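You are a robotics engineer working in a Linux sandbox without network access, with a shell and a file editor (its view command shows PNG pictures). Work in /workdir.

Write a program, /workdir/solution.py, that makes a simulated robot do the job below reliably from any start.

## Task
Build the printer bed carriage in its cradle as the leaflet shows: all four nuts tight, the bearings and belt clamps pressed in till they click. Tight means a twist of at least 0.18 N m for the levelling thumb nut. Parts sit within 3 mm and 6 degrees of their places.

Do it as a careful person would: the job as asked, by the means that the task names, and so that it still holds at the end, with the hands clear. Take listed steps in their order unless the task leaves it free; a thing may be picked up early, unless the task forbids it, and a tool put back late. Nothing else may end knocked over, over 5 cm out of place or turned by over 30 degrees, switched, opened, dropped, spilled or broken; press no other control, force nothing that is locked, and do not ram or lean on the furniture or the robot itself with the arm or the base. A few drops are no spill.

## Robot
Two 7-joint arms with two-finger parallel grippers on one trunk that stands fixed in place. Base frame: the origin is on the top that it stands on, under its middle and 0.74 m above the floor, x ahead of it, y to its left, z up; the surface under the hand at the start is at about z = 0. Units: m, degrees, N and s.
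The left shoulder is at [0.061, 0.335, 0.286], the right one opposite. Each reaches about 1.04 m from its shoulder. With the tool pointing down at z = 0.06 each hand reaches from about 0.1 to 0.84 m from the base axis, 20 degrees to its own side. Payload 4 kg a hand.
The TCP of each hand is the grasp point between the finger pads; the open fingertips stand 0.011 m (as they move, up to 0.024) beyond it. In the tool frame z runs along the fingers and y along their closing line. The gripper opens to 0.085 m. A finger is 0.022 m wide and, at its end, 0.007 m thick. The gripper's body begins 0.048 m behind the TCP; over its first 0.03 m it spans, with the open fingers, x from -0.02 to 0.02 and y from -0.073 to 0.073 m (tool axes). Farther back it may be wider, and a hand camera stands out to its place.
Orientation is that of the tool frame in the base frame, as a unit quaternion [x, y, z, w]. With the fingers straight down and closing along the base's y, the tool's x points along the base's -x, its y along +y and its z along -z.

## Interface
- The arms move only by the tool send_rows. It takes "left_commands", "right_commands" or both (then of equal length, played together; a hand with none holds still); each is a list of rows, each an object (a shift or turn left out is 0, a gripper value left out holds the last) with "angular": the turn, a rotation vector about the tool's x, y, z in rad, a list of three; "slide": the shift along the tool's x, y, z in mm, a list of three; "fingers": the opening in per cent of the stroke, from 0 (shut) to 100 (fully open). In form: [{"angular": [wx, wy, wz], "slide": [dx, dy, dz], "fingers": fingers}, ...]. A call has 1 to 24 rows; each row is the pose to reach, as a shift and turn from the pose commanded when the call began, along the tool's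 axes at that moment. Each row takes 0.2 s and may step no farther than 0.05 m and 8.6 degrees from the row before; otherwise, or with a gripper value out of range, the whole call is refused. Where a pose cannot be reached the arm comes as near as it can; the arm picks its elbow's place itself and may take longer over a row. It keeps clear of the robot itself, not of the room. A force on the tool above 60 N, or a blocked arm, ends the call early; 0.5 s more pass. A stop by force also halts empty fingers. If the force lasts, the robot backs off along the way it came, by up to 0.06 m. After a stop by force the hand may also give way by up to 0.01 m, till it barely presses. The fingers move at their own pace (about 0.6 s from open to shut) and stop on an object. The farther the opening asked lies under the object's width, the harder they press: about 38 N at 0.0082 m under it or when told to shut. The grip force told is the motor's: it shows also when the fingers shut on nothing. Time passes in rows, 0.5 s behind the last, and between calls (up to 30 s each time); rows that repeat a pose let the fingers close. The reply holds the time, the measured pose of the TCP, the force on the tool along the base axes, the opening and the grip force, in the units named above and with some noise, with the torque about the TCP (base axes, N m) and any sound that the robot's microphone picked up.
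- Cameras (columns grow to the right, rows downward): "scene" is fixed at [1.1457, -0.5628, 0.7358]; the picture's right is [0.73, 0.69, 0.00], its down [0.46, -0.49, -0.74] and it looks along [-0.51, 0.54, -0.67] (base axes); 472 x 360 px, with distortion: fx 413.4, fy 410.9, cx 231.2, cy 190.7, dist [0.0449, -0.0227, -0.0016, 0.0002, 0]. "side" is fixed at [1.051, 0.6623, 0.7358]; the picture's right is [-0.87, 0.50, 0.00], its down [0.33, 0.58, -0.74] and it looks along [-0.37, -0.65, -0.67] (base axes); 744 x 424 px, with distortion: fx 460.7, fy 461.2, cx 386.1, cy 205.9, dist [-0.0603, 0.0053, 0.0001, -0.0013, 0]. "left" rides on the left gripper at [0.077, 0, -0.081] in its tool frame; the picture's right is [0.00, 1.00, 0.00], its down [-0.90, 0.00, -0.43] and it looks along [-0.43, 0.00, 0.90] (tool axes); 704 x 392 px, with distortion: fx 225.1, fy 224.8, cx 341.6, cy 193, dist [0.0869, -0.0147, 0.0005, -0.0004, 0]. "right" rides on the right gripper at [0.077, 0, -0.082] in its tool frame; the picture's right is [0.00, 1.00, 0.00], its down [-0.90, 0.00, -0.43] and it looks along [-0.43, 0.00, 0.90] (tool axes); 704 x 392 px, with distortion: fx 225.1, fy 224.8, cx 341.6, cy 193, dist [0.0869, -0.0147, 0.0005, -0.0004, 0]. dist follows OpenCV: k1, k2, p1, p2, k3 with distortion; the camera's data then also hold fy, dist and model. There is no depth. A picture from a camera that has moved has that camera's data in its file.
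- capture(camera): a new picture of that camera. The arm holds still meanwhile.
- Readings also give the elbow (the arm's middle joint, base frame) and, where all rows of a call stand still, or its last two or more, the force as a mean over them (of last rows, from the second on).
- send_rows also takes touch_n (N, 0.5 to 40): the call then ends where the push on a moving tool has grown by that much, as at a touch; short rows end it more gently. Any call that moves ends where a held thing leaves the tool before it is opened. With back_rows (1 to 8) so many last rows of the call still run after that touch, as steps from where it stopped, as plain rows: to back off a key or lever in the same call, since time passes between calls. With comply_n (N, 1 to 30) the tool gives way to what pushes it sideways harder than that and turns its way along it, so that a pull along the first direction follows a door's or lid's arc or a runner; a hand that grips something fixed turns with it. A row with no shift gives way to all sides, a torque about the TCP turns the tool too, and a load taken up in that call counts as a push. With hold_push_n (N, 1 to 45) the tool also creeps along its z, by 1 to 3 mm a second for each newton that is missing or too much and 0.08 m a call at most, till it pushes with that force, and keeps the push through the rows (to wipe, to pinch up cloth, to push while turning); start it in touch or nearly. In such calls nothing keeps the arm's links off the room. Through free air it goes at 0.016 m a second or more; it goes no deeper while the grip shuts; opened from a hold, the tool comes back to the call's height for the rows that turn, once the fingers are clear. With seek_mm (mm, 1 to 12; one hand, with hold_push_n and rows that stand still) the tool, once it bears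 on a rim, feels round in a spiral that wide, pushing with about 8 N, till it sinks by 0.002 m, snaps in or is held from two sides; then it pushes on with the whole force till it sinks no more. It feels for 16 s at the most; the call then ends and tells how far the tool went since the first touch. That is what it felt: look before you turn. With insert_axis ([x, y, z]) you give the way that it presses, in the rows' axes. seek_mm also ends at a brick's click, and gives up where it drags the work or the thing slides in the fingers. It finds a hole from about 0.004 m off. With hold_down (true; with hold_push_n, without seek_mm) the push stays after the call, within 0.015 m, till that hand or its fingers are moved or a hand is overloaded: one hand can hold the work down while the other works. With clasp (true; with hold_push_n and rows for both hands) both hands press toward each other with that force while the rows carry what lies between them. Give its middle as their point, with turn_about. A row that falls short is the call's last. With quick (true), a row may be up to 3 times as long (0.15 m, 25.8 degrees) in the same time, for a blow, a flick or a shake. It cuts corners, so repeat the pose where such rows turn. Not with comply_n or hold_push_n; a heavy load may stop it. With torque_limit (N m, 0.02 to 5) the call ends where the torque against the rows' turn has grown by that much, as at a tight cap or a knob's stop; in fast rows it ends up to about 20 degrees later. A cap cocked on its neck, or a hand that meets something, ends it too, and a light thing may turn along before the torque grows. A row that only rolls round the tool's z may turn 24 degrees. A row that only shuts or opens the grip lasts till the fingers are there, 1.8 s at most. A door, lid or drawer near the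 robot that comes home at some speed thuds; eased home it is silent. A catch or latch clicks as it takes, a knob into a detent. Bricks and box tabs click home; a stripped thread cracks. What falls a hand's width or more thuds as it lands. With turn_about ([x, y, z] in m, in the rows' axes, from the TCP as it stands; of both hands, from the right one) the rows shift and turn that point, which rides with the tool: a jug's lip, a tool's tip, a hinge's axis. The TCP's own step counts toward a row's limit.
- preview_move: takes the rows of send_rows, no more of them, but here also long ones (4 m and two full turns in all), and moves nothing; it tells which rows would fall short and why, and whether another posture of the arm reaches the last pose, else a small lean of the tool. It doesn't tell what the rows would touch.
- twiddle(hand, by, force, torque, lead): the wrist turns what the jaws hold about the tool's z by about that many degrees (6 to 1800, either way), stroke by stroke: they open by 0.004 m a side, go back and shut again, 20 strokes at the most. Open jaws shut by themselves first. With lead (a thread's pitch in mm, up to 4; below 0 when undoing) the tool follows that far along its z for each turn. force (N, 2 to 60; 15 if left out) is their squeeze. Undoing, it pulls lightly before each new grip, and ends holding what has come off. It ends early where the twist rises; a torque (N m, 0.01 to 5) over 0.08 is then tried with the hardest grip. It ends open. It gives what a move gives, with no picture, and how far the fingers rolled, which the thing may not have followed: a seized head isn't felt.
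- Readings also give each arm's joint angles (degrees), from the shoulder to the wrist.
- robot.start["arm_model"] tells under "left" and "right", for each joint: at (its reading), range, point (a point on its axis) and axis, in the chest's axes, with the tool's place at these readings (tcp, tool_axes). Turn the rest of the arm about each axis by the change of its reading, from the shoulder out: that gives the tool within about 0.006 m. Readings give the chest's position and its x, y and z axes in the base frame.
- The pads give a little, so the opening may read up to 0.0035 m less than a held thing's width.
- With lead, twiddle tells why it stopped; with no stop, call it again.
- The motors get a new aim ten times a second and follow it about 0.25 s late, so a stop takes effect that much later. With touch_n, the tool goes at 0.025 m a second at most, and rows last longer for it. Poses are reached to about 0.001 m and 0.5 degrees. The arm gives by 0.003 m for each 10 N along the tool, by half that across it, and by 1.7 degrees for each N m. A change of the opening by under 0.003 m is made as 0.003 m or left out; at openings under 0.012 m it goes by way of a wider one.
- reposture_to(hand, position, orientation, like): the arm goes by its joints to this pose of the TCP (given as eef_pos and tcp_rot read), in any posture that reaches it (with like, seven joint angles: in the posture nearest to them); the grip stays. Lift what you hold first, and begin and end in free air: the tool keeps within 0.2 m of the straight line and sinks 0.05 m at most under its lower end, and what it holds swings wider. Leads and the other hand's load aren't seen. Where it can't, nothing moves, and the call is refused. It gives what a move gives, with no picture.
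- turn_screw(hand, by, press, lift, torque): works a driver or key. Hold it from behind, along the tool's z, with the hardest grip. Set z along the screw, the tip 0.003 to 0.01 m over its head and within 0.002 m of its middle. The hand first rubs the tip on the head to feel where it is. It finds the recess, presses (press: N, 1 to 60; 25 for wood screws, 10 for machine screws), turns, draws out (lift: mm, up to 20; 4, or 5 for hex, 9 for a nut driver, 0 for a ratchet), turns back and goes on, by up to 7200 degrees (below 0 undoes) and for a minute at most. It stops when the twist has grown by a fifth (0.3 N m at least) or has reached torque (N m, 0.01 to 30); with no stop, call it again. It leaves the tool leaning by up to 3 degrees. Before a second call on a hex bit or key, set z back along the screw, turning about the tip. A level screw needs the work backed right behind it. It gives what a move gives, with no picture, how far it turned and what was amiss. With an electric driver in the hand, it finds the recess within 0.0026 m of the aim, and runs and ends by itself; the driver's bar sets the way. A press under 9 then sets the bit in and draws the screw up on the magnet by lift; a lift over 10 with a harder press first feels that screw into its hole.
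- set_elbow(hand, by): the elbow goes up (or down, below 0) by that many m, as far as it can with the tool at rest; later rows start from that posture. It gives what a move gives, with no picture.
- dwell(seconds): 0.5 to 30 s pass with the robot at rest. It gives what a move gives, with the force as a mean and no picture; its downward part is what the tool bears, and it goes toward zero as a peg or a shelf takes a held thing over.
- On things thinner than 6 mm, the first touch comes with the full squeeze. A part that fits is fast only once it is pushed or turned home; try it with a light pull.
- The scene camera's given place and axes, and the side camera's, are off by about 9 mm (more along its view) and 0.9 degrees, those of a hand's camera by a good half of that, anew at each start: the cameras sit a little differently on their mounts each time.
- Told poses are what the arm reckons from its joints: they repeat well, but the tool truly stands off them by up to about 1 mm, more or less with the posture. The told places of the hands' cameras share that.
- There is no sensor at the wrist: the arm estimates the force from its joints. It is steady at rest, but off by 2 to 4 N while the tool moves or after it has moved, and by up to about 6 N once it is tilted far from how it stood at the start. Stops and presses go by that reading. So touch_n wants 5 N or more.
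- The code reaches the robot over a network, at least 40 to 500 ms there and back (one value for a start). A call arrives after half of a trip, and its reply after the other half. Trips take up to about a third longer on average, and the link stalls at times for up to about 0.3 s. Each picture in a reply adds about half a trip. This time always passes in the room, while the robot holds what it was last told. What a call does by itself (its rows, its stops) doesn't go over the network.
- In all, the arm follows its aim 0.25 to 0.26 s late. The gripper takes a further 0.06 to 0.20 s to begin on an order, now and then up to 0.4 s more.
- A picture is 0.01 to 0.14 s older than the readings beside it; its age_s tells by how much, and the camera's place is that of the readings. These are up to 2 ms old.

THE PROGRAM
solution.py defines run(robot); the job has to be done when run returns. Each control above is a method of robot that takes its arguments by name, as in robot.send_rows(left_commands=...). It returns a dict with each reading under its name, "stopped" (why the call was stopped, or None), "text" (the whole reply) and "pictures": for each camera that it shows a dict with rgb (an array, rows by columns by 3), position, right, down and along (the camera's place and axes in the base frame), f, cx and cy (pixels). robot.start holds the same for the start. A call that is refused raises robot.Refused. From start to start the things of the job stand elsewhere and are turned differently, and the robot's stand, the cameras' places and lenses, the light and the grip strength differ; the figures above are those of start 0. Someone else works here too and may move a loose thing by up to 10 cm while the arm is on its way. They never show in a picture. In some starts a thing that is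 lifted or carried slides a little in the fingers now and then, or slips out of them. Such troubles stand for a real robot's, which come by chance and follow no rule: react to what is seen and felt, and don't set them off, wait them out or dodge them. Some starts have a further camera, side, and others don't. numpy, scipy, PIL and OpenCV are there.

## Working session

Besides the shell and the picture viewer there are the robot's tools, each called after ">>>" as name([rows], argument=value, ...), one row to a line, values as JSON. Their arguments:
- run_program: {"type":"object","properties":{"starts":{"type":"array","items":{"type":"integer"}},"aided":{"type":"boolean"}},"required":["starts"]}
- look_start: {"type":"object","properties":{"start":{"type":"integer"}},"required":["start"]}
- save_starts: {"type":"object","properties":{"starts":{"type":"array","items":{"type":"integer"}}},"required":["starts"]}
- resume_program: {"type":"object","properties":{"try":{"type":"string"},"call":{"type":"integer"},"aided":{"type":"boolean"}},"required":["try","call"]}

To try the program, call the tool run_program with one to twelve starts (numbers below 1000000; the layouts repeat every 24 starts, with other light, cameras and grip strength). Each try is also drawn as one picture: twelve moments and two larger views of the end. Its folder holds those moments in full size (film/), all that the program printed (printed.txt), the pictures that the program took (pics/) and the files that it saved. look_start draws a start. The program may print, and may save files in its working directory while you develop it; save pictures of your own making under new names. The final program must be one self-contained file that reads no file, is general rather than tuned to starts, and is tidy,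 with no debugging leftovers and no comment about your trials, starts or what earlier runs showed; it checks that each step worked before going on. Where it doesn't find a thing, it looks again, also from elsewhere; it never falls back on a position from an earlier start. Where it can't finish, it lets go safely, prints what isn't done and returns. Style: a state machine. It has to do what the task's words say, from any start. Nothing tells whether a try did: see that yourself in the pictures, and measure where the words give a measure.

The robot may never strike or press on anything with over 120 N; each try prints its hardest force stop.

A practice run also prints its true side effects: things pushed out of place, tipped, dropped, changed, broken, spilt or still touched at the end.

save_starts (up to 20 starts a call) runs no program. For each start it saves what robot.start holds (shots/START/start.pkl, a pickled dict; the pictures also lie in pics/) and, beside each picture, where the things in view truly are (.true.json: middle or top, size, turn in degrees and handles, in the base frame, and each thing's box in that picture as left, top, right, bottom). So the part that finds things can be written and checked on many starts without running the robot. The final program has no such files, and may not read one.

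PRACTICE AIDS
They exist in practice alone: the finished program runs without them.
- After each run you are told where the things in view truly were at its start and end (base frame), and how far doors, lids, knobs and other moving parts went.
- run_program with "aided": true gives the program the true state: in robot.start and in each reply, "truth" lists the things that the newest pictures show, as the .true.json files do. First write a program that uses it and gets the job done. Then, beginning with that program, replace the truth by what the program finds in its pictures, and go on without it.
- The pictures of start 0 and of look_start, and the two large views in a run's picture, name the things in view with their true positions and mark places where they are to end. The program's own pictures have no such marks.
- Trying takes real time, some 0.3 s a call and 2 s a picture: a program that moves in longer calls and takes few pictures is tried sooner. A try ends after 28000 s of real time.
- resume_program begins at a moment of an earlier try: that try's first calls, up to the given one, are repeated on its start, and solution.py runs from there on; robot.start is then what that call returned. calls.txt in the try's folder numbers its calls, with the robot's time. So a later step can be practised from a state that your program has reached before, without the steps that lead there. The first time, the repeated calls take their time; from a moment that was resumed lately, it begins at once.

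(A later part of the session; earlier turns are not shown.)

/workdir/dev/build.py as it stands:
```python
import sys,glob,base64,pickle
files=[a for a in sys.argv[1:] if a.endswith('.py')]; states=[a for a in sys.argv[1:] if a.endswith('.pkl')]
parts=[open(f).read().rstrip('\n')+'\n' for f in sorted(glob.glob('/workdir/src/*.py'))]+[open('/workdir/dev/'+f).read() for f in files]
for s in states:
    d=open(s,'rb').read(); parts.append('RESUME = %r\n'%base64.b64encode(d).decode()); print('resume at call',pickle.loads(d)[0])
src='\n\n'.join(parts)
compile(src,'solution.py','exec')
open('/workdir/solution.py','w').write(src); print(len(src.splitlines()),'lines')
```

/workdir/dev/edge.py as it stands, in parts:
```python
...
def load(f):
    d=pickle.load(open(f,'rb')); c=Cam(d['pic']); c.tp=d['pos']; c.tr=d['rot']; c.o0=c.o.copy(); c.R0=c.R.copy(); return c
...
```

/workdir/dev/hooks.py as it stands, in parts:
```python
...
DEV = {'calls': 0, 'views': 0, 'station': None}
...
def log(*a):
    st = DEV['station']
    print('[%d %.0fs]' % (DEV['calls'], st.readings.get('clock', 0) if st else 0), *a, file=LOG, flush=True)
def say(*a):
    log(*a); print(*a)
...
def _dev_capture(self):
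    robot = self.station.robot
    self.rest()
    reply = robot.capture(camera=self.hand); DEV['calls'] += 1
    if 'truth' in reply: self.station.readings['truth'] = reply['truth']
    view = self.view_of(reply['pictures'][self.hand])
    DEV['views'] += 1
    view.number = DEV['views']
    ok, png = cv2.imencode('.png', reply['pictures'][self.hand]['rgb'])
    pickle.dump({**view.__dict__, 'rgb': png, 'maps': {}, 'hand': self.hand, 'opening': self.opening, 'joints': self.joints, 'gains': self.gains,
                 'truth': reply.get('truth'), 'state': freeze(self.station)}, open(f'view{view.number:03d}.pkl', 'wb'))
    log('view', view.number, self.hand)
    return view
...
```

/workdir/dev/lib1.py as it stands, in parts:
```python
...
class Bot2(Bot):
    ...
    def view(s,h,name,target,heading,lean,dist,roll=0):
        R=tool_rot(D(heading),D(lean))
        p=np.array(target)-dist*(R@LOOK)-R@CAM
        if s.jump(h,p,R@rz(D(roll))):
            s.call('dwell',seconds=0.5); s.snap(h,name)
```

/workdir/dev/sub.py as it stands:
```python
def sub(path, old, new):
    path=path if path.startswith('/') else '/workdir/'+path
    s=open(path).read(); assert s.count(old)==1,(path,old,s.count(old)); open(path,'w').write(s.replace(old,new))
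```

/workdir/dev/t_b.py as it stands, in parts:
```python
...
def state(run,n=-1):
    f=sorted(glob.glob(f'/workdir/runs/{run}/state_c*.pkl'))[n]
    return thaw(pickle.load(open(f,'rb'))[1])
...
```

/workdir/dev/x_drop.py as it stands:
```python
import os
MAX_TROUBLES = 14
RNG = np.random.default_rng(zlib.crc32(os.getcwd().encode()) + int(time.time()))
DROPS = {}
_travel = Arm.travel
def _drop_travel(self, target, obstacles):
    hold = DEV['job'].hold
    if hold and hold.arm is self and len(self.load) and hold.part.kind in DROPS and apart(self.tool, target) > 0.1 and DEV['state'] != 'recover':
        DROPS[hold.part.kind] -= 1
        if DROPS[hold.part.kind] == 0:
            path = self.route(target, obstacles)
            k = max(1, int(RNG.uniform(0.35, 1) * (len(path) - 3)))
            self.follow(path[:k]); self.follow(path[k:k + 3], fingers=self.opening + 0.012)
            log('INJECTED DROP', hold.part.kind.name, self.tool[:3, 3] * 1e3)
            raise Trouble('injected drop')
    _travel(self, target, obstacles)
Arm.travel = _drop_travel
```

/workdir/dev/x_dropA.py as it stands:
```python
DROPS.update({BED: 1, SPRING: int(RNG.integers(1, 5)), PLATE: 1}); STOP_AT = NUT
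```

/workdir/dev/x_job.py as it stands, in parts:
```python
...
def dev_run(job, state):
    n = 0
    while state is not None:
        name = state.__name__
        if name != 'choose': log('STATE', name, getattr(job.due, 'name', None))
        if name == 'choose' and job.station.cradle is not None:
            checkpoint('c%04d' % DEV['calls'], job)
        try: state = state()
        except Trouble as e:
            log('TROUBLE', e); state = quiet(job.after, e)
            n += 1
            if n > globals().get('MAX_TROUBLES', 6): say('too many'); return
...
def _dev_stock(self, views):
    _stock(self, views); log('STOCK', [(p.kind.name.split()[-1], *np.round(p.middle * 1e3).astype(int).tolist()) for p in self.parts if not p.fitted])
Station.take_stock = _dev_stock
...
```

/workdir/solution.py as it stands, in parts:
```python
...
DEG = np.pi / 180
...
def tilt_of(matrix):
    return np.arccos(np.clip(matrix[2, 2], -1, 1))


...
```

>>> run_program(starts=[19,20,21,22,23,24,31,33], aided=true)

```text
start 19: the program ran to its end; ended at 17 s after 4 calls; force stops 0; side effects: none; picture: runs/024_start19/film.png
truly, at the start (base frame, m): heated bed middle [0.769, -0.35, 0.017], turned 93.0 degrees; levelling spring middle [0.564, -0.415, 0.01], turned 103.0 degrees; levelling spring middle [0.543, -0.192, 0.01], turned -149.0 degrees; levelling spring middle [0.573, -0.272, 0.01], turned 75.0 degrees; levelling spring middle [0.665, -0.511, 0.01], turned 165.0 degrees; carriage plate middle [0.747, 0.144, 0.009], turned -11.0 degrees; levelling thumb nut middle [0.692, 0.324, 0.007], turned -121.0 degrees; levelling thumb nut middle [0.505, 0.263, 0.007], turned 42.0 degrees; levelling thumb nut middle [0.506, 0.117, 0.007],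 turned 84.0 degrees; levelling thumb nut middle [0.567, 0.047, 0.007], turned 78.0 degrees; linear bearing middle [0.52, -0.05, 0.008], turned -118.0 degrees; belt clamp middle [0.517, 0.174, 0.008], turned 36.0 degrees; linear bearing middle [0.596, -0.197, 0.017], turned 172.0 degrees; belt clamp middle [0.52, 0.06, 0.008], turned -44.0 degrees; bearing rest middle [0.505, -0.295, 0.006], turned 90.0 degrees; leaflet middle [0.303, 0.01, 0.133], turned 88.0 degrees
truly, at the end (base frame, m): heated bed middle [0.769, -0.35, 0.017], turned 93.0 degrees; levelling spring middle [0.564, -0.415, 0.01], turned 103.0 degrees; levelling spring middle [0.543, -0.192, 0.01], turned -149.0 degrees; levelling spring middle [0.573, -0.272, 0.01], turned 75.0 degrees; levelling spring middle [0.665, -0.511, 0.01], turned 165.0 degrees; carriage plate middle [0.747, 0.144, 0.009], turned -11.0 degrees; levelling thumb nut middle [0.692, 0.324, 0.007], turned -121.0 degrees; levelling thumb nut middle [0.505, 0.263, 0.007], turned 42.0 degrees; levelling thumb nut middle [0.506, 0.117, 0.007], turned 84.0 degrees; levelling thumb nut middle [0.567, 0.047, 0.007], turned 78.0 degrees; linear bearing middle [0.52, -0.05, 0.008], turned -118.0 degrees; belt clamp middle [0.517, 0.174, 0.008], turned 36.0 degrees; linear bearing middle [0.596, -0.197, 0.017], turned 172.0 degrees; belt clamp middle [0.52, 0.06, 0.008], turned -44.0 degrees; small stock carton middle [0.26, 0.56, 0.045], turned 87.0 degrees; tapered face pane middle [0.568, 0.726, 0.08], turned 86.0 degrees

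    ~~~~~~~~~~^^^^^^^^^^^^^^^^^^^^
  File "solution.py", line 1952, in _drop_travel
    hold = DEV['job'].hold
           ~~~^^^^^^^
KeyError: 'job'

start 20: the program ran to its end; ended at 18 s after 3 calls; force stops 0; side effects: none; picture: runs/024_start20/film.png
truly, at the start (base frame, m): heated bed middle [0.678, -0.325, 0.017], turned 2.0 degrees; levelling spring middle [0.389, -0.269, 0.01], turned -177.0 degrees; levelling spring middle [0.735, -0.175, 0.01], turned 76.0 degrees; levelling spring middle [0.479, -0.004, 0.01], turned 61.0 degrees; levelling spring middle [0.432, 0.063, 0.01], turned 10.0 degrees; carriage plate middle [0.634, 0.209, 0.009], turned 94.0 degrees; levelling thumb nut middle [0.503, 0.311, 0.007], turned 163.0 degrees; levelling thumb nut middle [0.381, 0.154, 0.007], turned 178.0 degrees; levelling thumb nut middle [0.486, 0.11, 0.007], turned -87.0 degrees; levelling thumb nut middle [0.649, 0.368, 0.007], turned 85.0 degrees; linear bearing middle [0.537, -0.209, 0.008], turned 134.0 degrees; belt clamp middle [0.474, -0.162, 0.008], turned 1.0 degrees; linear bearing middle [0.437, -0.344, 0.008], turned -3.0 degrees; belt clamp middle [0.525, 0.015, 0.008], turned 19.0 degrees; bearing rest middle [0.455, -0.245, 0.006], turned 90.0 degrees; leaflet middle [0.241, 0.002, 0.133], turned 88.0 degrees
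truly, at the end (base frame, m): heated bed middle [0.678, -0.325, 0.017], turned 2.0 degrees; levelling spring middle [0.389, -0.269, 0.01], turned -177.0 degrees; levelling spring middle [0.735, -0.175, 0.01], turned 76.0 degrees; levelling spring middle [0.479, -0.004, 0.01], turned 61.0 degrees; levelling spring middle [0.432, 0.063, 0.01], turned 10.0 degrees; carriage plate middle [0.634, 0.209, 0.009], turned 94.0 degrees; levelling thumb nut middle [0.503, 0.311, 0.007], turned 163.0 degrees; levelling thumb nut middle [0.381, 0.154, 0.007], turned 178.0 degrees; levelling thumb nut middle [0.486, 0.11, 0.007], turned -87.0 degrees; levelling thumb nut middle [0.649, 0.368, 0.007], turned 85.0 degrees; linear bearing middle [0.537, -0.209, 0.008], turned 134.0 degrees; belt clamp middle [0.474, -0.162, 0.008], turned 1.0 degrees; linear bearing middle [0.437, -0.344, 0.008], turned -3.0 degrees; belt clamp middle [0.525, 0.015, 0.008], turned 19.0 degrees; small stock carton middle [0.21, 0.61, 0.045], turned 87.0 degrees; tapered face pane middle [0.518, 0.776, 0.08], turned 86.0 degrees

    ~~~~~~~~~~^^^^^^^^^^^^^^^^^^^^
  File "solution.py", line 1952, in _drop_travel
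    hold = DEV['job'].hold
           ~~~^^^^^^^
KeyError: 'job'

start 21: the program ran to its end; ended at 19 s after 4 calls; force stops 0; side effects: none; picture: runs/024_start21/film.png
truly, at the start (base frame, m): heated bed middle [0.718, -0.383, 0.017], turned 85.0 degrees; levelling spring middle [0.443, -0.188, 0.01], turned 89.0 degrees; levelling spring middle [0.551, -0.105, 0.01], turned 173.0 degrees; levelling spring middle [0.711, -0.149, 0.01], turned -84.0 degrees; levelling spring middle [0.52, -0.287, 0.01], turned -127.0 degrees; carriage plate middle [0.761, 0.293, 0.009], turned 82.0 degrees; levelling thumb nut middle [0.612, 0.226, 0.007], turned 71.0 degrees; levelling thumb nut middle [0.507, 0.15, 0.007], turned 167.0 degrees; levelling thumb nut middle [0.631, 0.163, 0.007], turned 16.0 degrees; levelling thumb nut middle [0.711, 0.458, 0.007], turned 176.0 degrees; linear bearing middle [0.784, 0.046, 0.017], turned 70.0 degrees; belt clamp middle [0.616, 0.474, 0.008], turned 58.0 degrees; linear bearing middle [0.676, -0.226, 0.008], turned -81.0 degrees; belt clamp middle [0.629, 0.342, 0.008], turned 156.0 degrees; leaflet middle [0.319, 0.049, 0.133], turned 91.0 degrees; bearing rest middle [0.505, -0.195, 0.006], turned 90.0 degrees
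truly, at the end (base frame, m): heated bed middle [0.718, -0.383, 0.017], turned 85.0 degrees; levelling spring middle [0.443, -0.188, 0.01], turned 89.0 degrees; levelling spring middle [0.551, -0.105, 0.01], turned 173.0 degrees; levelling spring middle [0.711, -0.149, 0.01], turned -84.0 degrees; levelling spring middle [0.52, -0.287, 0.01], turned -127.0 degrees; carriage plate middle [0.761, 0.293, 0.009], turned 82.0 degrees; levelling thumb nut middle [0.612, 0.226, 0.007], turned 71.0 degrees; levelling thumb nut middle [0.507, 0.15, 0.007], turned 167.0 degrees; levelling thumb nut middle [0.631, 0.163, 0.007], turned 16.0 degrees; levelling thumb nut middle [0.711, 0.458, 0.007], turned 176.0 degrees; linear bearing middle [0.784, 0.046, 0.017], turned 70.0 degrees; belt clamp middle [0.616, 0.474, 0.008], turned 58.0 degrees; linear bearing middle [0.676, -0.226, 0.008], turned -81.0 degrees; belt clamp middle [0.629, 0.342, 0.008], turned 156.0 degrees; small stock carton middle [0.26, 0.66, 0.045], turned 87.0 degrees; small stock carton middle [0.26, 0.42, 0.045], turned 90.0 degrees

    ~~~~~~~~~~^^^^^^^^^^^^^^^^^^^^
  File "solution.py", line 1952, in _drop_travel
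    hold = DEV['job'].hold
           ~~~^^^^^^^
KeyError: 'job'

start 22: the program ran to its end; ended at 18 s after 3 calls; force stops 0; side effects: none; picture: runs/024_start22/film.png
truly, at the start (base frame, m): heated bed middle [0.711, -0.228, 0.017], turned 97.0 degrees; levelling spring middle [0.39, -0.013, 0.01], turned -36.0 degrees; levelling spring middle [0.532, -0.334, 0.01], turned -51.0 degrees; levelling spring middle [0.58, -0.307, 0.01], turned -62.0 degrees; levelling spring middle [0.389, 0.108, 0.01], turned 58.0 degrees; carriage plate middle [0.712, 0.354, 0.009], turned -85.0 degrees; levelling thumb nut middle [0.434, -0.016, 0.007], turned 87.0 degrees; levelling thumb nut middle [0.404, 0.342, 0.007], turned 58.0 degrees; levelling thumb nut middle [0.563, 0.196, 0.007], turned 40.0 degrees; levelling thumb nut middle [0.451, 0.127, 0.007], turned -177.0 degrees; linear bearing middle [0.58, -0.148, 0.008], turned -135.0 degrees; belt clamp middle [0.51, -0.026, 0.008], turned 35.0 degrees; linear bearing middle [0.382, -0.181, 0.012], turned 7.0 degrees; belt clamp middle [0.597, 0.4, 0.008], turned 5.0 degrees; bearing rest middle [0.436, -0.151, 0.006], turned 96.0 degrees; leaflet middle [0.244, -0.005, 0.133], turned 89.0 degrees
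truly, at the end (base frame, m): heated bed middle [0.711, -0.228, 0.017], turned 97.0 degrees; levelling spring middle [0.39, -0.013, 0.01], turned -36.0 degrees; levelling spring middle [0.532, -0.334, 0.01], turned -51.0 degrees; levelling spring middle [0.58, -0.307, 0.01], turned -62.0 degrees; levelling spring middle [0.389, 0.108, 0.01], turned 58.0 degrees; carriage plate middle [0.712, 0.354, 0.009], turned -85.0 degrees; levelling thumb nut middle [0.434, -0.016, 0.007], turned 87.0 degrees; levelling thumb nut middle [0.404, 0.342, 0.007], turned 58.0 degrees; levelling thumb nut middle [0.563, 0.196, 0.007], turned 40.0 degrees; levelling thumb nut middle [0.451, 0.127, 0.007], turned -177.0 degrees; linear bearing middle [0.58, -0.148, 0.008], turned -135.0 degrees; belt clamp middle [0.51, -0.026, 0.008], turned 35.0 degrees; linear bearing middle [0.382, -0.181, 0.012], turned 7.0 degrees; belt clamp middle [0.597, 0.4, 0.008], turned 5.0 degrees; small stock carton middle [0.21, 0.66, 0.045], turned 87.0 degrees; small stock carton middle [0.21, 0.42, 0.045], turned 90.0 degrees

    ~~~~~~~~~~^^^^^^^^^^^^^^^^^^^^
  File "solution.py", line 1952, in _drop_travel
    hold = DEV['job'].hold
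           ~~~^^^^^^^
KeyError: 'job'

start 23: the program ran to its end; ended at 18 s after 4 calls; force stops 0; side effects: none; picture: runs/024_start23/film.png
truly, at the start (base frame, m): heated bed middle [0.702, -0.28, 0.017], turned 18.0 degrees; levelling spring middle [0.635, -0.486, 0.01], turned 61.0 degrees; levelling spring middle [0.53, -0.247, 0.01], turned -26.0 degrees; levelling spring middle [0.756, 0.078, 0.01], turned 175.0 degrees; levelling spring middle [0.531, -0.166, 0.01], turned 171.0 degrees; carriage plate middle [0.701, 0.286, 0.009], turned 104.0 degrees; levelling thumb nut middle [0.465, 0.345, 0.007], turned -123.0 degrees; levelling thumb nut middle [0.516, 0.127, 0.007], turned 91.0 degrees; levelling thumb nut middle [0.494, 0.054, 0.007], turned 22.0 degrees; levelling thumb nut middle [0.392, 0.193, 0.007], turned -62.0 degrees; linear bearing middle [0.454, -0.064, 0.008], turned -117.0 degrees; belt clamp middle [0.654, 0.105, 0.008], turned -60.0 degrees; linear bearing middle [0.538, -0.3, 0.008], turned 20.0 degrees; belt clamp middle [0.529, -0.05, 0.008], turned 10.0 degrees; leaflet middle [0.289, -0.122, 0.133], turned 86.0 degrees; bearing rest middle [0.455, -0.245, 0.006], turned 90.0 degrees
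truly, at the end (base frame, m): heated bed middle [0.702, -0.28, 0.017], turned 18.0 degrees; levelling spring middle [0.635, -0.486, 0.01], turned 61.0 degrees; levelling spring middle [0.53, -0.247, 0.01], turned -26.0 degrees; levelling spring middle [0.756, 0.078, 0.01], turned 175.0 degrees; levelling spring middle [0.531, -0.166, 0.01], turned 171.0 degrees; carriage plate middle [0.701, 0.286, 0.009], turned 104.0 degrees; levelling thumb nut middle [0.465, 0.345, 0.007], turned -123.0 degrees; levelling thumb nut middle [0.516, 0.127, 0.007], turned 91.0 degrees; levelling thumb nut middle [0.494, 0.054, 0.007], turned 22.0 degrees; levelling thumb nut middle [0.392, 0.193, 0.007], turned -62.0 degrees; linear bearing middle [0.454, -0.064, 0.008], turned -117.0 degrees; belt clamp middle [0.654, 0.105, 0.008], turned -60.0 degrees; linear bearing middle [0.538, -0.3, 0.008], turned 20.0 degrees; belt clamp middle [0.529, -0.05, 0.008], turned 10.0 degrees; small stock carton middle [0.21, 0.61, 0.045], turned 87.0 degrees; tapered face pane middle [0.518, 0.776, 0.08], turned 86.0 degrees

    ~~~~~~~~~~^^^^^^^^^^^^^^^^^^^^
  File "solution.py", line 1952, in _drop_travel
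    hold = DEV['job'].hold
           ~~~^^^^^^^
KeyError: 'job'

start 24: the program ran to its end; ended at 17 s after 3 calls; force stops 0; side effects: none; picture: runs/024_start24/film.png
truly, at the start (base frame, m): heated bed middle [0.745, -0.249, 0.017], turned 92.0 degrees; levelling spring middle [0.621, -0.111, 0.01], turned -41.0 degrees; levelling spring middle [0.575, 0.116, 0.01], turned -86.0 degrees; levelling spring middle [0.595, -0.251, 0.01], turned 16.0 degrees; levelling spring middle [0.542, -0.29, 0.01], turned -25.0 degrees; carriage plate middle [0.687, 0.358, 0.009], turned 1.0 degrees; levelling thumb nut middle [0.493, 0.234, 0.007], turned 101.0 degrees; levelling thumb nut middle [0.474, 0.076, 0.007], turned 55.0 degrees; levelling thumb nut middle [0.498, 0.39, 0.007], turned -35.0 degrees; levelling thumb nut middle [0.517, 0.164, 0.007], turned 167.0 degrees; linear bearing middle [0.472, -0.034, 0.008], turned 153.0 degrees; belt clamp middle [0.839, 0.19, 0.008], turned 72.0 degrees; linear bearing middle [0.491, -0.374, 0.008], turned 101.0 degrees; belt clamp middle [0.565, -0.025, 0.008], turned -10.0 degrees; leaflet middle [0.288, 0.066, 0.133], turned 91.0 degrees; bearing rest middle [0.505, -0.145, 0.006], turned 90.0 degrees
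truly, at the end (base frame, m): heated bed middle [0.745, -0.249, 0.017], turned 92.0 degrees; levelling spring middle [0.621, -0.111, 0.01], turned -41.0 degrees; levelling spring middle [0.575, 0.116, 0.01], turned -86.0 degrees; levelling spring middle [0.595, -0.251, 0.01], turned 16.0 degrees; levelling spring middle [0.542, -0.29, 0.01], turned -25.0 degrees; carriage plate middle [0.687, 0.358, 0.009], turned 1.0 degrees; levelling thumb nut middle [0.493, 0.234, 0.007], turned 101.0 degrees; levelling thumb nut middle [0.474, 0.076, 0.007], turned 55.0 degrees; levelling thumb nut middle [0.498, 0.39, 0.007], turned -35.0 degrees; levelling thumb nut middle [0.517, 0.164, 0.007], turned 167.0 degrees; linear bearing middle [0.472, -0.034, 0.008], turned 153.0 degrees; belt clamp middle [0.839, 0.19, 0.008], turned 72.0 degrees; linear bearing middle [0.491, -0.374, 0.008], turned 101.0 degrees; belt clamp middle [0.565, -0.025, 0.008], turned -10.0 degrees; small stock carton middle [0.26, 0.47, 0.045], turned 90.0 degrees; small stock carton middle [0.26, 0.71, 0.045], turned 87.0 degrees

    ~~~~~~~~~~^^^^^^^^^^^^^^^^^^^^
  File "solution.py", line 1952, in _drop_travel
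    hold = DEV['job'].hold
           ~~~^^^^^^^
KeyError: 'job'

start 31: the program ran to its end; ended at 14 s after 2 calls; force stops 0; side effects: none; picture: runs/024_start31/film.png
truly, at the start (base frame, m): heated bed middle [0.331, -0.945, 0.017], turned 129.0 degrees; levelling spring middle [0.084, -0.903, 0.01], turned -117.0 degrees; levelling spring middle [0.061, -0.565, 0.01], turned 77.0 degrees; levelling spring middle [0.265, -0.744, 0.01], turned -19.0 degrees; levelling spring middle [0.173, -0.743, 0.01], turned 169.0 degrees; carriage plate middle [0.335, -0.323, 0.009], turned -99.0 degrees; levelling thumb nut middle [0.186, -0.375, 0.007], turned -93.0 degrees; levelling thumb nut middle [0.121, -0.219, 0.007], turned -25.0 degrees; levelling thumb nut middle [0.259, -0.153, 0.007], turned 145.0 degrees; levelling thumb nut middle [0.151, -0.104, 0.007], turned -162.0 degrees; linear bearing middle [0.292, -0.685, 0.017], turned 111.0 degrees; belt clamp middle [0.411, -0.572, 0.008], turned 1.0 degrees; linear bearing middle [0.165, -0.868, 0.008], turned -108.0 degrees; belt clamp middle [0.11, -0.47, 0.008], turned -84.0 degrees; leaflet middle [-0.09, -0.696, 0.133], turned 86.0 degrees; bearing rest middle [0.105, -0.795, 0.006], turned 90.0 degrees
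truly, at the end (base frame, m): heated bed middle [0.331, -0.945, 0.017], turned 129.0 degrees; levelling spring middle [0.084, -0.903, 0.01], turned -117.0 degrees; levelling spring middle [0.061, -0.565, 0.01], turned 77.0 degrees; levelling spring middle [0.265, -0.744, 0.01], turned -19.0 degrees; levelling spring middle [0.173, -0.743, 0.01], turned 169.0 degrees; carriage plate middle [0.335, -0.323, 0.009], turned -99.0 degrees; levelling thumb nut middle [0.186, -0.375, 0.007], turned -93.0 degrees; levelling thumb nut middle [0.121, -0.219, 0.007], turned -25.0 degrees; levelling thumb nut middle [0.259, -0.153, 0.007], turned 145.0 degrees; levelling thumb nut middle [0.151, -0.104, 0.007], turned -162.0 degrees; linear bearing middle [0.292, -0.685, 0.017], turned 111.0 degrees; belt clamp middle [0.411, -0.572, 0.008], turned 1.0 degrees; linear bearing middle [0.165, -0.868, 0.008], turned -108.0 degrees; belt clamp middle [0.11, -0.47, 0.008], turned -84.0 degrees

    ~~~~~~~~~~^^^^^^^^^^^^^^^^^^^^
  File "solution.py", line 1952, in _drop_travel
    hold = DEV['job'].hold
           ~~~^^^^^^^
KeyError: 'job'

start 33: the program ran to its end; ended at 19 s after 4 calls; force stops 0; side effects: none; picture: runs/024_start33/film.png
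truly, at the start (base frame, m): heated bed middle [0.783, -0.279, 0.017], turned 11.0 degrees; levelling spring middle [0.726, -0.131, 0.01], turned -30.0 degrees; levelling spring middle [0.575, -0.079, 0.01], turned 13.0 degrees; levelling spring middle [0.494, -0.008, 0.01], turned 163.0 degrees; levelling spring middle [0.493, 0.151, 0.01], turned -23.0 degrees; carriage plate middle [0.744, 0.405, 0.009], turned -81.0 degrees; levelling thumb nut middle [0.582, 0.226, 0.007], turned -171.0 degrees; levelling thumb nut middle [0.562, 0.003, 0.007], turned -155.0 degrees; levelling thumb nut middle [0.663, 0.551, 0.007], turned -91.0 degrees; levelling thumb nut middle [0.534, 0.344, 0.007], turned 169.0 degrees; linear bearing middle [0.877, -0.111, 0.008], turned -34.0 degrees; belt clamp middle [0.663, 0.211, 0.008], turned -45.0 degrees; linear bearing middle [0.522, 0.204, 0.008], turned 128.0 degrees; belt clamp middle [0.712, 0.26, 0.008], turned -108.0 degrees; leaflet middle [0.351, 0.0, 0.133], turned 91.0 degrees; bearing rest middle [0.555, -0.145, 0.006], turned 90.0 degrees
truly, at the end (base frame, m): heated bed middle [0.783, -0.279, 0.017], turned 11.0 degrees; levelling spring middle [0.726, -0.131, 0.01], turned -30.0 degrees; levelling spring middle [0.575, -0.079, 0.01], turned 13.0 degrees; levelling spring middle [0.494, -0.008, 0.01], turned 163.0 degrees; levelling spring middle [0.493, 0.151, 0.01], turned -23.0 degrees; carriage plate middle [0.744, 0.405, 0.009], turned -81.0 degrees; levelling thumb nut middle [0.582, 0.226, 0.007], turned -171.0 degrees; levelling thumb nut middle [0.562, 0.003, 0.007], turned -155.0 degrees; levelling thumb nut middle [0.663, 0.551, 0.007], turned -91.0 degrees; levelling thumb nut middle [0.534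, 0.344, 0.007], turned 169.0 degrees; linear bearing middle [0.877, -0.111, 0.008], turned -34.0 degrees; belt clamp middle [0.663, 0.211, 0.008], turned -45.0 degrees; linear bearing middle [0.522, 0.204, 0.008], turned 128.0 degrees; belt clamp middle [0.712, 0.26, 0.008], turned -108.0 degrees; small stock carton middle [0.31, 0.47, 0.045], turned 90.0 degrees; small stock carton middle [0.31, 0.71, 0.045], turned 87.0 degrees

    ~~~~~~~~~~^^^^^^^^^^^^^^^^^^^^
  File "solution.py", line 1952, in _drop_travel
    hold = DEV['job'].hold
           ~~~^^^^^^^
KeyError: 'job'
```

```bash
cd /workdir/dev; rm -rf ../runs/024_*; python3 - <<'E'
from sub import sub
sub('dev/x_job.py',"""        name = state.__name__
""","""        name = DEV['state'] = state.__name__; DEV['job'] = job
        if job.calibrated and job.due is globals().get('STOP_AT', 0): say('stop here'); return
""")
sub('dev/x_job.py',"""[(p.kind.name.split()[-1], *np.round(p.middle * 1e3).astype(int).tolist()) for p in self.parts if not p.fitted])""",
"""' '.join('%s(%d,%d,%d/%d)' % (p.kind.name.split()[-1][:3], *np.round(p.middle * 1e3), tilt_of(p.pose) / DEG) for p in self.parts if not p.fitted))
    seen = {}
    for v in views:
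        for t in getattr(v, 'truth', None) or []: seen[(t['name'].split()[-1][:3], *np.round(np.array(t['centre']) * 1e3).astype(int).tolist(), t['tilt'])] = 1
    log('TRUE ', ' '.join('%s(%d,%d,%d/%d)' % k for k in sorted(seen)))""")
sub('dev/hooks.py',"    view.number = DEV['views']\n","    view.number = DEV['views']; view.truth = reply.get('truth')\n")
E
cd ..; python3 dev/build.py hooks.py x_job.py x_drop.py x_dropA.py; cd /tmp; python3 -c "
import runpy; g=runpy.run_path('/workdir/solution.py'); print(g['DROPS'].values(), g['STOP_AT'].name)
import pickle; v=pickle.load(open('/workdir/runs/023_start9/view020.pkl','rb')); print(v['truth'][0], set(type(t['tilt']) for t in v['truth']))"; grep -n "DEV\['job'\]" /workdir/solution.py
```

```text
1970 lines
dict_values([1, 4, 1]) thumb nut
{'name': 'heated bed', 'centre': [0.74, 0.07, 0.048], 'size': [0.2, 0.156, 0.034], 'yaw': -90.0, 'tilt': 0, 'foot_top_z': [0.031, 0.066]} {<class 'int'>}
1910:        name = DEV['state'] = state.__name__; DEV['job'] = job
1957:    hold = DEV['job'].hold
```

>>> run_program(starts=[19,20,21,22,23,24,31,33], aided=true)

```text
start 19: the program ran to its end; ended at 884 s after 497 calls; force stops 0; side effects: none; picture: runs/025_start19/film.png
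truly, at the start (base frame, m): heated bed middle [0.769, -0.35, 0.017], turned 93.0 degrees; levelling spring middle [0.564, -0.415, 0.01], turned 103.0 degrees; levelling spring middle [0.543, -0.192, 0.01], turned -149.0 degrees; levelling spring middle [0.573, -0.272, 0.01], turned 75.0 degrees; levelling spring middle [0.665, -0.511, 0.01], turned 165.0 degrees; carriage plate middle [0.747, 0.144, 0.009], turned -11.0 degrees; levelling thumb nut middle [0.692, 0.324, 0.007], turned -121.0 degrees; levelling thumb nut middle [0.505, 0.263, 0.007], turned 42.0 degrees; levelling thumb nut middle [0.506, 0.117, 0.007], turned 84.0 degrees; levelling thumb nut middle [0.567, 0.047, 0.007], turned 78.0 degrees; linear bearing middle [0.52, -0.05, 0.008], turned -118.0 degrees; belt clamp middle [0.517, 0.174, 0.008], turned 36.0 degrees; linear bearing middle [0.596, -0.197, 0.017], turned 172.0 degrees; belt clamp middle [0.52, 0.06, 0.008], turned -44.0 degrees; bearing rest middle [0.505, -0.295, 0.006], turned 90.0 degrees; leaflet middle [0.303, 0.01, 0.133], turned 88.0 degrees
truly, at the end (base frame, m): heated bed middle [0.69, -0.081, 0.027], turned 90.0 degrees; levelling spring middle [0.627, -0.166, 0.023], turned -16.0 degrees; levelling spring middle [0.626, 0.004, 0.023], turned 153.0 degrees; levelling spring middle [0.753, -0.165, 0.023], turned 15.0 degrees; levelling spring middle [0.754, 0.004, 0.023], turned -21.0 degrees; carriage plate middle [0.69, -0.081, 0.042], turned -90.0 degrees; levelling thumb nut middle [0.692, 0.324, 0.007], turned -121.0 degrees; levelling thumb nut middle [0.505, 0.263, 0.007], turned 42.0 degrees; levelling thumb nut middle [0.506, 0.117, 0.007], turned 84.0 degrees; levelling thumb nut middle [0.567, 0.047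, 0.007], turned 78.0 degrees; linear bearing middle [0.52, -0.05, 0.008], turned -118.0 degrees; belt clamp middle [0.517, 0.174, 0.008], turned 36.0 degrees; linear bearing middle [0.47, 0.001, 0.008], turned 180.0 degrees; belt clamp middle [0.52, 0.06, 0.008], turned -44.0 degrees; bearing rest middle [0.505, -0.295, 0.006], turned 90.0 degrees; small stock carton middle [0.26, 0.56, 0.045], turned 87.0 degrees
stop here

start 20: the program ran to its end; ended at 799 s after 387 calls; force stops 0; side effects: none; picture: runs/025_start20/film.png
truly, at the start (base frame, m): heated bed middle [0.678, -0.325, 0.017], turned 2.0 degrees; levelling spring middle [0.389, -0.269, 0.01], turned -177.0 degrees; levelling spring middle [0.735, -0.175, 0.01], turned 76.0 degrees; levelling spring middle [0.479, -0.004, 0.01], turned 61.0 degrees; levelling spring middle [0.432, 0.063, 0.01], turned 10.0 degrees; carriage plate middle [0.634, 0.209, 0.009], turned 94.0 degrees; levelling thumb nut middle [0.503, 0.311, 0.007], turned 163.0 degrees; levelling thumb nut middle [0.381, 0.154, 0.007], turned 178.0 degrees; levelling thumb nut middle [0.486, 0.11, 0.007], turned -87.0 degrees; levelling thumb nut middle [0.649, 0.368, 0.007], turned 85.0 degrees; linear bearing middle [0.537, -0.209, 0.008], turned 134.0 degrees; belt clamp middle [0.474, -0.162, 0.008], turned 1.0 degrees; linear bearing middle [0.437, -0.344, 0.008], turned -3.0 degrees; belt clamp middle [0.525, 0.015, 0.008], turned 19.0 degrees; bearing rest middle [0.455, -0.245, 0.006], turned 90.0 degrees; leaflet middle [0.241, 0.002, 0.133], turned 88.0 degrees
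truly, at the end (base frame, m): heated bed middle [0.641, -0.03, 0.027], turned 90.0 degrees; levelling spring middle [0.578, 0.053, 0.023], turned 79.0 degrees; levelling spring middle [0.577, -0.115, 0.023], turned 167.0 degrees; levelling spring middle [0.704, 0.055, 0.023], turned 49.0 degrees; levelling spring middle [0.704, -0.115, 0.023], turned 99.0 degrees; carriage plate middle [0.641, -0.031, 0.042], turned 90.0 degrees; levelling thumb nut middle [0.503, 0.311, 0.007], turned 163.0 degrees; levelling thumb nut middle [0.381, 0.154, 0.007], turned 178.0 degrees; levelling thumb nut middle [0.486, 0.11, 0.007], turned -87.0 degrees; levelling thumb nut middle [0.649, 0.368, 0.007], turned 85.0 degrees; linear bearing middle [0.537, -0.209, 0.008], turned 134.0 degrees; belt clamp middle [0.474, -0.162, 0.008], turned 1.0 degrees; linear bearing middle [0.437, -0.344, 0.008], turned -3.0 degrees; belt clamp middle [0.525, 0.015, 0.008], turned 19.0 degrees; bearing rest middle [0.455, -0.245, 0.006], turned 90.0 degrees; small stock carton middle [0.21, 0.61, 0.045], turned 87.0 degrees
stop here

start 21: the program ran to its end; ended at 843 s after 420 calls; force stops 0; side effects: none; picture: runs/025_start21/film.png
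truly, at the start (base frame, m): heated bed middle [0.718, -0.383, 0.017], turned 85.0 degrees; levelling spring middle [0.443, -0.188, 0.01], turned 89.0 degrees; levelling spring middle [0.551, -0.105, 0.01], turned 173.0 degrees; levelling spring middle [0.711, -0.149, 0.01], turned -84.0 degrees; levelling spring middle [0.52, -0.287, 0.01], turned -127.0 degrees; carriage plate middle [0.761, 0.293, 0.009], turned 82.0 degrees; levelling thumb nut middle [0.612, 0.226, 0.007], turned 71.0 degrees; levelling thumb nut middle [0.507, 0.15, 0.007], turned 167.0 degrees; levelling thumb nut middle [0.631, 0.163, 0.007], turned 16.0 degrees; levelling thumb nut middle [0.711, 0.458, 0.007], turned 176.0 degrees; linear bearing middle [0.784, 0.046, 0.017], turned 70.0 degrees; belt clamp middle [0.616, 0.474, 0.008], turned 58.0 degrees; linear bearing middle [0.676, -0.226, 0.008], turned -81.0 degrees; belt clamp middle [0.629, 0.342, 0.008], turned 156.0 degrees; leaflet middle [0.319, 0.049, 0.133], turned 91.0 degrees; bearing rest middle [0.505, -0.195, 0.006], turned 90.0 degrees
truly, at the end (base frame, m): heated bed middle [0.69, 0.02, 0.027], turned 90.0 degrees; levelling spring middle [0.754, 0.104, 0.023], turned 53.0 degrees; levelling spring middle [0.628, 0.105, 0.023], turned 83.0 degrees; levelling spring middle [0.753, -0.065, 0.023], turned -84.0 degrees; levelling spring middle [0.628, -0.065, 0.023], turned -86.0 degrees; carriage plate middle [0.691, 0.02, 0.042], turned 90.0 degrees; levelling thumb nut middle [0.612, 0.226, 0.007], turned 71.0 degrees; levelling thumb nut middle [0.507, 0.15, 0.007], turned 167.0 degrees; levelling thumb nut middle [0.631, 0.163, 0.007], turned 16.0 degrees; levelling thumb nut middle [0.711, 0.458, 0.007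], turned 176.0 degrees; linear bearing middle [0.431, -0.342, 0.008], turned 0.0 degrees; belt clamp middle [0.616, 0.474, 0.008], turned 58.0 degrees; linear bearing middle [0.676, -0.226, 0.008], turned -81.0 degrees; belt clamp middle [0.629, 0.342, 0.008], turned 156.0 degrees; bearing rest middle [0.505, -0.195, 0.006], turned 90.0 degrees; leaflet middle [0.319, 0.049, 0.133], turned 91.0 degrees
stop here

start 22: the program ran to its end; ended at 697 s after 350 calls; force stops 0; side effects: none; picture: runs/025_start22/film.png
truly, at the start (base frame, m): heated bed middle [0.711, -0.228, 0.017], turned 97.0 degrees; levelling spring middle [0.39, -0.013, 0.01], turned -36.0 degrees; levelling spring middle [0.532, -0.334, 0.01], turned -51.0 degrees; levelling spring middle [0.58, -0.307, 0.01], turned -62.0 degrees; levelling spring middle [0.389, 0.108, 0.01], turned 58.0 degrees; carriage plate middle [0.712, 0.354, 0.009], turned -85.0 degrees; levelling thumb nut middle [0.434, -0.016, 0.007], turned 87.0 degrees; levelling thumb nut middle [0.404, 0.342, 0.007], turned 58.0 degrees; levelling thumb nut middle [0.563, 0.196, 0.007], turned 40.0 degrees; levelling thumb nut middle [0.451, 0.127, 0.007], turned -177.0 degrees; linear bearing middle [0.58, -0.148, 0.008], turned -135.0 degrees; belt clamp middle [0.51, -0.026, 0.008], turned 35.0 degrees; linear bearing middle [0.382, -0.181, 0.012], turned 7.0 degrees; belt clamp middle [0.597, 0.4, 0.008], turned 5.0 degrees; bearing rest middle [0.436, -0.151, 0.006], turned 96.0 degrees; leaflet middle [0.244, -0.005, 0.133], turned 89.0 degrees
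truly, at the end (base frame, m): heated bed middle [0.64, 0.02, 0.027], turned 90.0 degrees; levelling spring middle [0.576, 0.105, 0.023], turned -156.0 degrees; levelling spring middle [0.577, -0.065, 0.023], turned 28.0 degrees; levelling spring middle [0.704, -0.064, 0.023], turned 27.0 degrees; carriage plate middle [0.641, 0.019, 0.042], turned -90.0 degrees; levelling thumb nut middle [0.434, -0.016, 0.007], turned 87.0 degrees; levelling thumb nut middle [0.404, 0.342, 0.007], turned 58.0 degrees; levelling thumb nut middle [0.563, 0.196, 0.007], turned 40.0 degrees; levelling thumb nut middle [0.451, 0.127, 0.007], turned -177.0 degrees; linear bearing middle [0.58, -0.148, 0.008], turned -135.0 degrees; belt clamp middle [0.51, -0.026, 0.008], turned 35.0 degrees; linear bearing middle [0.382, -0.181, 0.012], turned 7.0 degrees; belt clamp middle [0.597, 0.4, 0.008], turned 5.0 degrees; bearing rest middle [0.436, -0.151, 0.006], turned 96.0 degrees; leaflet middle [0.244, -0.005, 0.133], turned 89.0 degrees
stop here

start 23: the program ran to its end; ended at 617 s after 332 calls; force stops 0; side effects: none; picture: runs/025_start23/film.png
truly, at the start (base frame, m): heated bed middle [0.702, -0.28, 0.017], turned 18.0 degrees; levelling spring middle [0.635, -0.486, 0.01], turned 61.0 degrees; levelling spring middle [0.53, -0.247, 0.01], turned -26.0 degrees; levelling spring middle [0.756, 0.078, 0.01], turned 175.0 degrees; levelling spring middle [0.531, -0.166, 0.01], turned 171.0 degrees; carriage plate middle [0.701, 0.286, 0.009], turned 104.0 degrees; levelling thumb nut middle [0.465, 0.345, 0.007], turned -123.0 degrees; levelling thumb nut middle [0.516, 0.127, 0.007], turned 91.0 degrees; levelling thumb nut middle [0.494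, 0.054, 0.007], turned 22.0 degrees; levelling thumb nut middle [0.392, 0.193, 0.007], turned -62.0 degrees; linear bearing middle [0.454, -0.064, 0.008], turned -117.0 degrees; belt clamp middle [0.654, 0.105, 0.008], turned -60.0 degrees; linear bearing middle [0.538, -0.3, 0.008], turned 20.0 degrees; belt clamp middle [0.529, -0.05, 0.008], turned 10.0 degrees; leaflet middle [0.289, -0.122, 0.133], turned 86.0 degrees; bearing rest middle [0.455, -0.245, 0.006], turned 90.0 degrees
truly, at the end (base frame, m): heated bed middle [0.641, -0.03, 0.027], turned 90.0 degrees; levelling spring middle [0.704, -0.116, 0.023], turned 0.0 degrees; levelling spring middle [0.578, 0.055, 0.023], turned -161.0 degrees; levelling spring middle [0.704, 0.054, 0.023], turned 86.0 degrees; levelling spring middle [0.578, -0.115, 0.023], turned 5.0 degrees; carriage plate middle [0.641, -0.03, 0.042], turned 90.0 degrees; levelling thumb nut middle [0.465, 0.345, 0.007], turned -123.0 degrees; levelling thumb nut middle [0.516, 0.127, 0.007], turned 91.0 degrees; levelling thumb nut middle [0.494, 0.054, 0.007], turned 22.0 degrees; levelling thumb nut middle [0.392, 0.193, 0.007], turned -62.0 degrees; linear bearing middle [0.454, -0.064, 0.008], turned -117.0 degrees; belt clamp middle [0.653, 0.105, 0.008], turned -61.0 degrees; linear bearing middle [0.538, -0.3, 0.008], turned 20.0 degrees; belt clamp middle [0.529, -0.05, 0.008], turned 10.0 degrees; bearing rest middle [0.455, -0.245, 0.006], turned 90.0 degrees; leaflet middle [0.289, -0.122, 0.133], turned 86.0 degrees
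stop here

start 24: the program ran to its end; ended at 767 s after 401 calls; force stops 0; side effects: none; picture: runs/025_start24/film.png
truly, at the start (base frame, m): heated bed middle [0.745, -0.249, 0.017], turned 92.0 degrees; levelling spring middle [0.621, -0.111, 0.01], turned -41.0 degrees; levelling spring middle [0.575, 0.116, 0.01], turned -86.0 degrees; levelling spring middle [0.595, -0.251, 0.01], turned 16.0 degrees; levelling spring middle [0.542, -0.29, 0.01], turned -25.0 degrees; carriage plate middle [0.687, 0.358, 0.009], turned 1.0 degrees; levelling thumb nut middle [0.493, 0.234, 0.007], turned 101.0 degrees; levelling thumb nut middle [0.474, 0.076, 0.007], turned 55.0 degrees; levelling thumb nut middle [0.498, 0.39, 0.007], turned -35.0 degrees; levelling thumb nut middle [0.517, 0.164, 0.007], turned 167.0 degrees; linear bearing middle [0.472, -0.034, 0.008], turned 153.0 degrees; belt clamp middle [0.839, 0.19, 0.008], turned 72.0 degrees; linear bearing middle [0.491, -0.374, 0.008], turned 101.0 degrees; belt clamp middle [0.565, -0.025, 0.008], turned -10.0 degrees; leaflet middle [0.288, 0.066, 0.133], turned 91.0 degrees; bearing rest middle [0.505, -0.145, 0.006], turned 90.0 degrees
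truly, at the end (base frame, m): heated bed middle [0.69, 0.07, 0.027], turned 90.0 degrees; levelling spring middle [0.628, -0.016, 0.023], turned -174.0 degrees; levelling spring middle [0.627, 0.155, 0.023], turned -172.0 degrees; levelling spring middle [0.753, -0.016, 0.023], turned 82.0 degrees; levelling spring middle [0.754, 0.154, 0.023], turned -25.0 degrees; carriage plate middle [0.691, 0.069, 0.042], turned -90.0 degrees; levelling thumb nut middle [0.493, 0.234, 0.007], turned 101.0 degrees; levelling thumb nut middle [0.474, 0.076, 0.007], turned 55.0 degrees; levelling thumb nut middle [0.498, 0.39, 0.007], turned -35.0 degrees; levelling thumb nut middle [0.517, 0.164, 0.007], turned 167.0 degrees; linear bearing middle [0.472, -0.034, 0.008], turned 153.0 degrees; belt clamp middle [0.839, 0.19, 0.008], turned 72.0 degrees; linear bearing middle [0.491, -0.374, 0.008], turned 101.0 degrees; belt clamp middle [0.565, -0.025, 0.008], turned -10.0 degrees; bearing rest middle [0.505, -0.145, 0.006], turned 90.0 degrees; leaflet middle [0.288, 0.066, 0.133], turned 91.0 degrees
stop here

start 31: the program ran to its end; ended at 1046 s after 612 calls; force stops 0; side effects: none; picture: runs/025_start31/film.png
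truly, at the start (base frame, m): heated bed middle [0.331, -0.945, 0.017], turned 129.0 degrees; levelling spring middle [0.084, -0.903, 0.01], turned -117.0 degrees; levelling spring middle [0.061, -0.565, 0.01], turned 77.0 degrees; levelling spring middle [0.265, -0.744, 0.01], turned -19.0 degrees; levelling spring middle [0.173, -0.743, 0.01], turned 169.0 degrees; carriage plate middle [0.335, -0.323, 0.009], turned -99.0 degrees; levelling thumb nut middle [0.186, -0.375, 0.007], turned -93.0 degrees; levelling thumb nut middle [0.121, -0.219, 0.007], turned -25.0 degrees; levelling thumb nut middle [0.259, -0.153, 0.007], turned 145.0 degrees; levelling thumb nut middle [0.151, -0.104, 0.007], turned -162.0 degrees; linear bearing middle [0.292, -0.685, 0.017], turned 111.0 degrees; belt clamp middle [0.411, -0.572, 0.008], turned 1.0 degrees; linear bearing middle [0.165, -0.868, 0.008], turned -108.0 degrees; belt clamp middle [0.11, -0.47, 0.008], turned -84.0 degrees; leaflet middle [-0.09, -0.696, 0.133], turned 86.0 degrees; bearing rest middle [0.105, -0.795, 0.006], turned 90.0 degrees
truly, at the end (base frame, m): heated bed middle [0.291, -0.581, 0.027], turned 90.0 degrees; levelling spring middle [0.354, -0.497, 0.023], turned -149.0 degrees; levelling spring middle [0.228, -0.497, 0.023], turned 23.0 degrees; levelling spring middle [0.227, -0.667, 0.023], turned -108.0 degrees; levelling spring middle [0.353, -0.666, 0.023], turned -162.0 degrees; carriage plate middle [0.291, -0.581, 0.042], turned -90.0 degrees; levelling thumb nut middle [0.186, -0.375, 0.007], turned -93.0 degrees; levelling thumb nut middle [0.121, -0.219, 0.007], turned -25.0 degrees; levelling thumb nut middle [0.259, -0.153, 0.007], turned 145.0 degrees; levelling thumb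 nut middle [0.151, -0.104, 0.007], turned -162.0 degrees; linear bearing middle [0.129, -0.999, 0.008], turned -1.0 degrees; belt clamp middle [0.411, -0.572, 0.008], turned 1.0 degrees; linear bearing middle [0.165, -0.868, 0.008], turned -108.0 degrees; belt clamp middle [0.11, -0.47, 0.008], turned -84.0 degrees; bearing rest middle [0.105, -0.795, 0.006], turned 90.0 degrees; leaflet middle [-0.09, -0.696, 0.133], turned 86.0 degrees
stop here

start 33: the program ran to its end; ended at 1091 s after 492 calls; force stops 0; side effects: none; picture: runs/025_start33/film.png
truly, at the start (base frame, m): heated bed middle [0.783, -0.279, 0.017], turned 11.0 degrees; levelling spring middle [0.726, -0.131, 0.01], turned -30.0 degrees; levelling spring middle [0.575, -0.079, 0.01], turned 13.0 degrees; levelling spring middle [0.494, -0.008, 0.01], turned 163.0 degrees; levelling spring middle [0.493, 0.151, 0.01], turned -23.0 degrees; carriage plate middle [0.744, 0.405, 0.009], turned -81.0 degrees; levelling thumb nut middle [0.582, 0.226, 0.007], turned -171.0 degrees; levelling thumb nut middle [0.562, 0.003, 0.007], turned -155.0 degrees; levelling thumb nut middle [0.663, 0.551, 0.007], turned -91.0 degrees; levelling thumb nut middle [0.534, 0.344, 0.007], turned 169.0 degrees; linear bearing middle [0.877, -0.111, 0.008], turned -34.0 degrees; belt clamp middle [0.663, 0.211, 0.008], turned -45.0 degrees; linear bearing middle [0.522, 0.204, 0.008], turned 128.0 degrees; belt clamp middle [0.712, 0.26, 0.008], turned -108.0 degrees; leaflet middle [0.351, 0.0, 0.133], turned 91.0 degrees; bearing rest middle [0.555, -0.145, 0.006], turned 90.0 degrees
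truly, at the end (base frame, m): heated bed middle [0.74, 0.069, 0.027], turned -90.0 degrees; levelling spring middle [0.803, 0.153, 0.023], turned -35.0 degrees; levelling spring middle [0.677, -0.016, 0.023], turned -144.0 degrees; carriage plate middle [0.74, 0.068, 0.042], turned -90.0 degrees; levelling thumb nut middle [0.582, 0.226, 0.007], turned -171.0 degrees; levelling thumb nut middle [0.562, 0.003, 0.007], turned -155.0 degrees; levelling thumb nut middle [0.663, 0.551, 0.007], turned -91.0 degrees; levelling thumb nut middle [0.534, 0.344, 0.007], turned 169.0 degrees; linear bearing middle [0.877, -0.111, 0.008], turned -34.0 degrees; belt clamp middle [0.663, 0.211, 0.008], turned -45.0 degrees; linear bearing middle [0.522, 0.204, 0.008], turned 128.0 degrees; belt clamp middle [0.711, 0.26, 0.008], turned -108.0 degrees; bearing rest middle [0.555, -0.145, 0.006], turned 90.0 degrees; leaflet middle [0.351, 0.0, 0.133], turned 91.0 degrees
stop here
```

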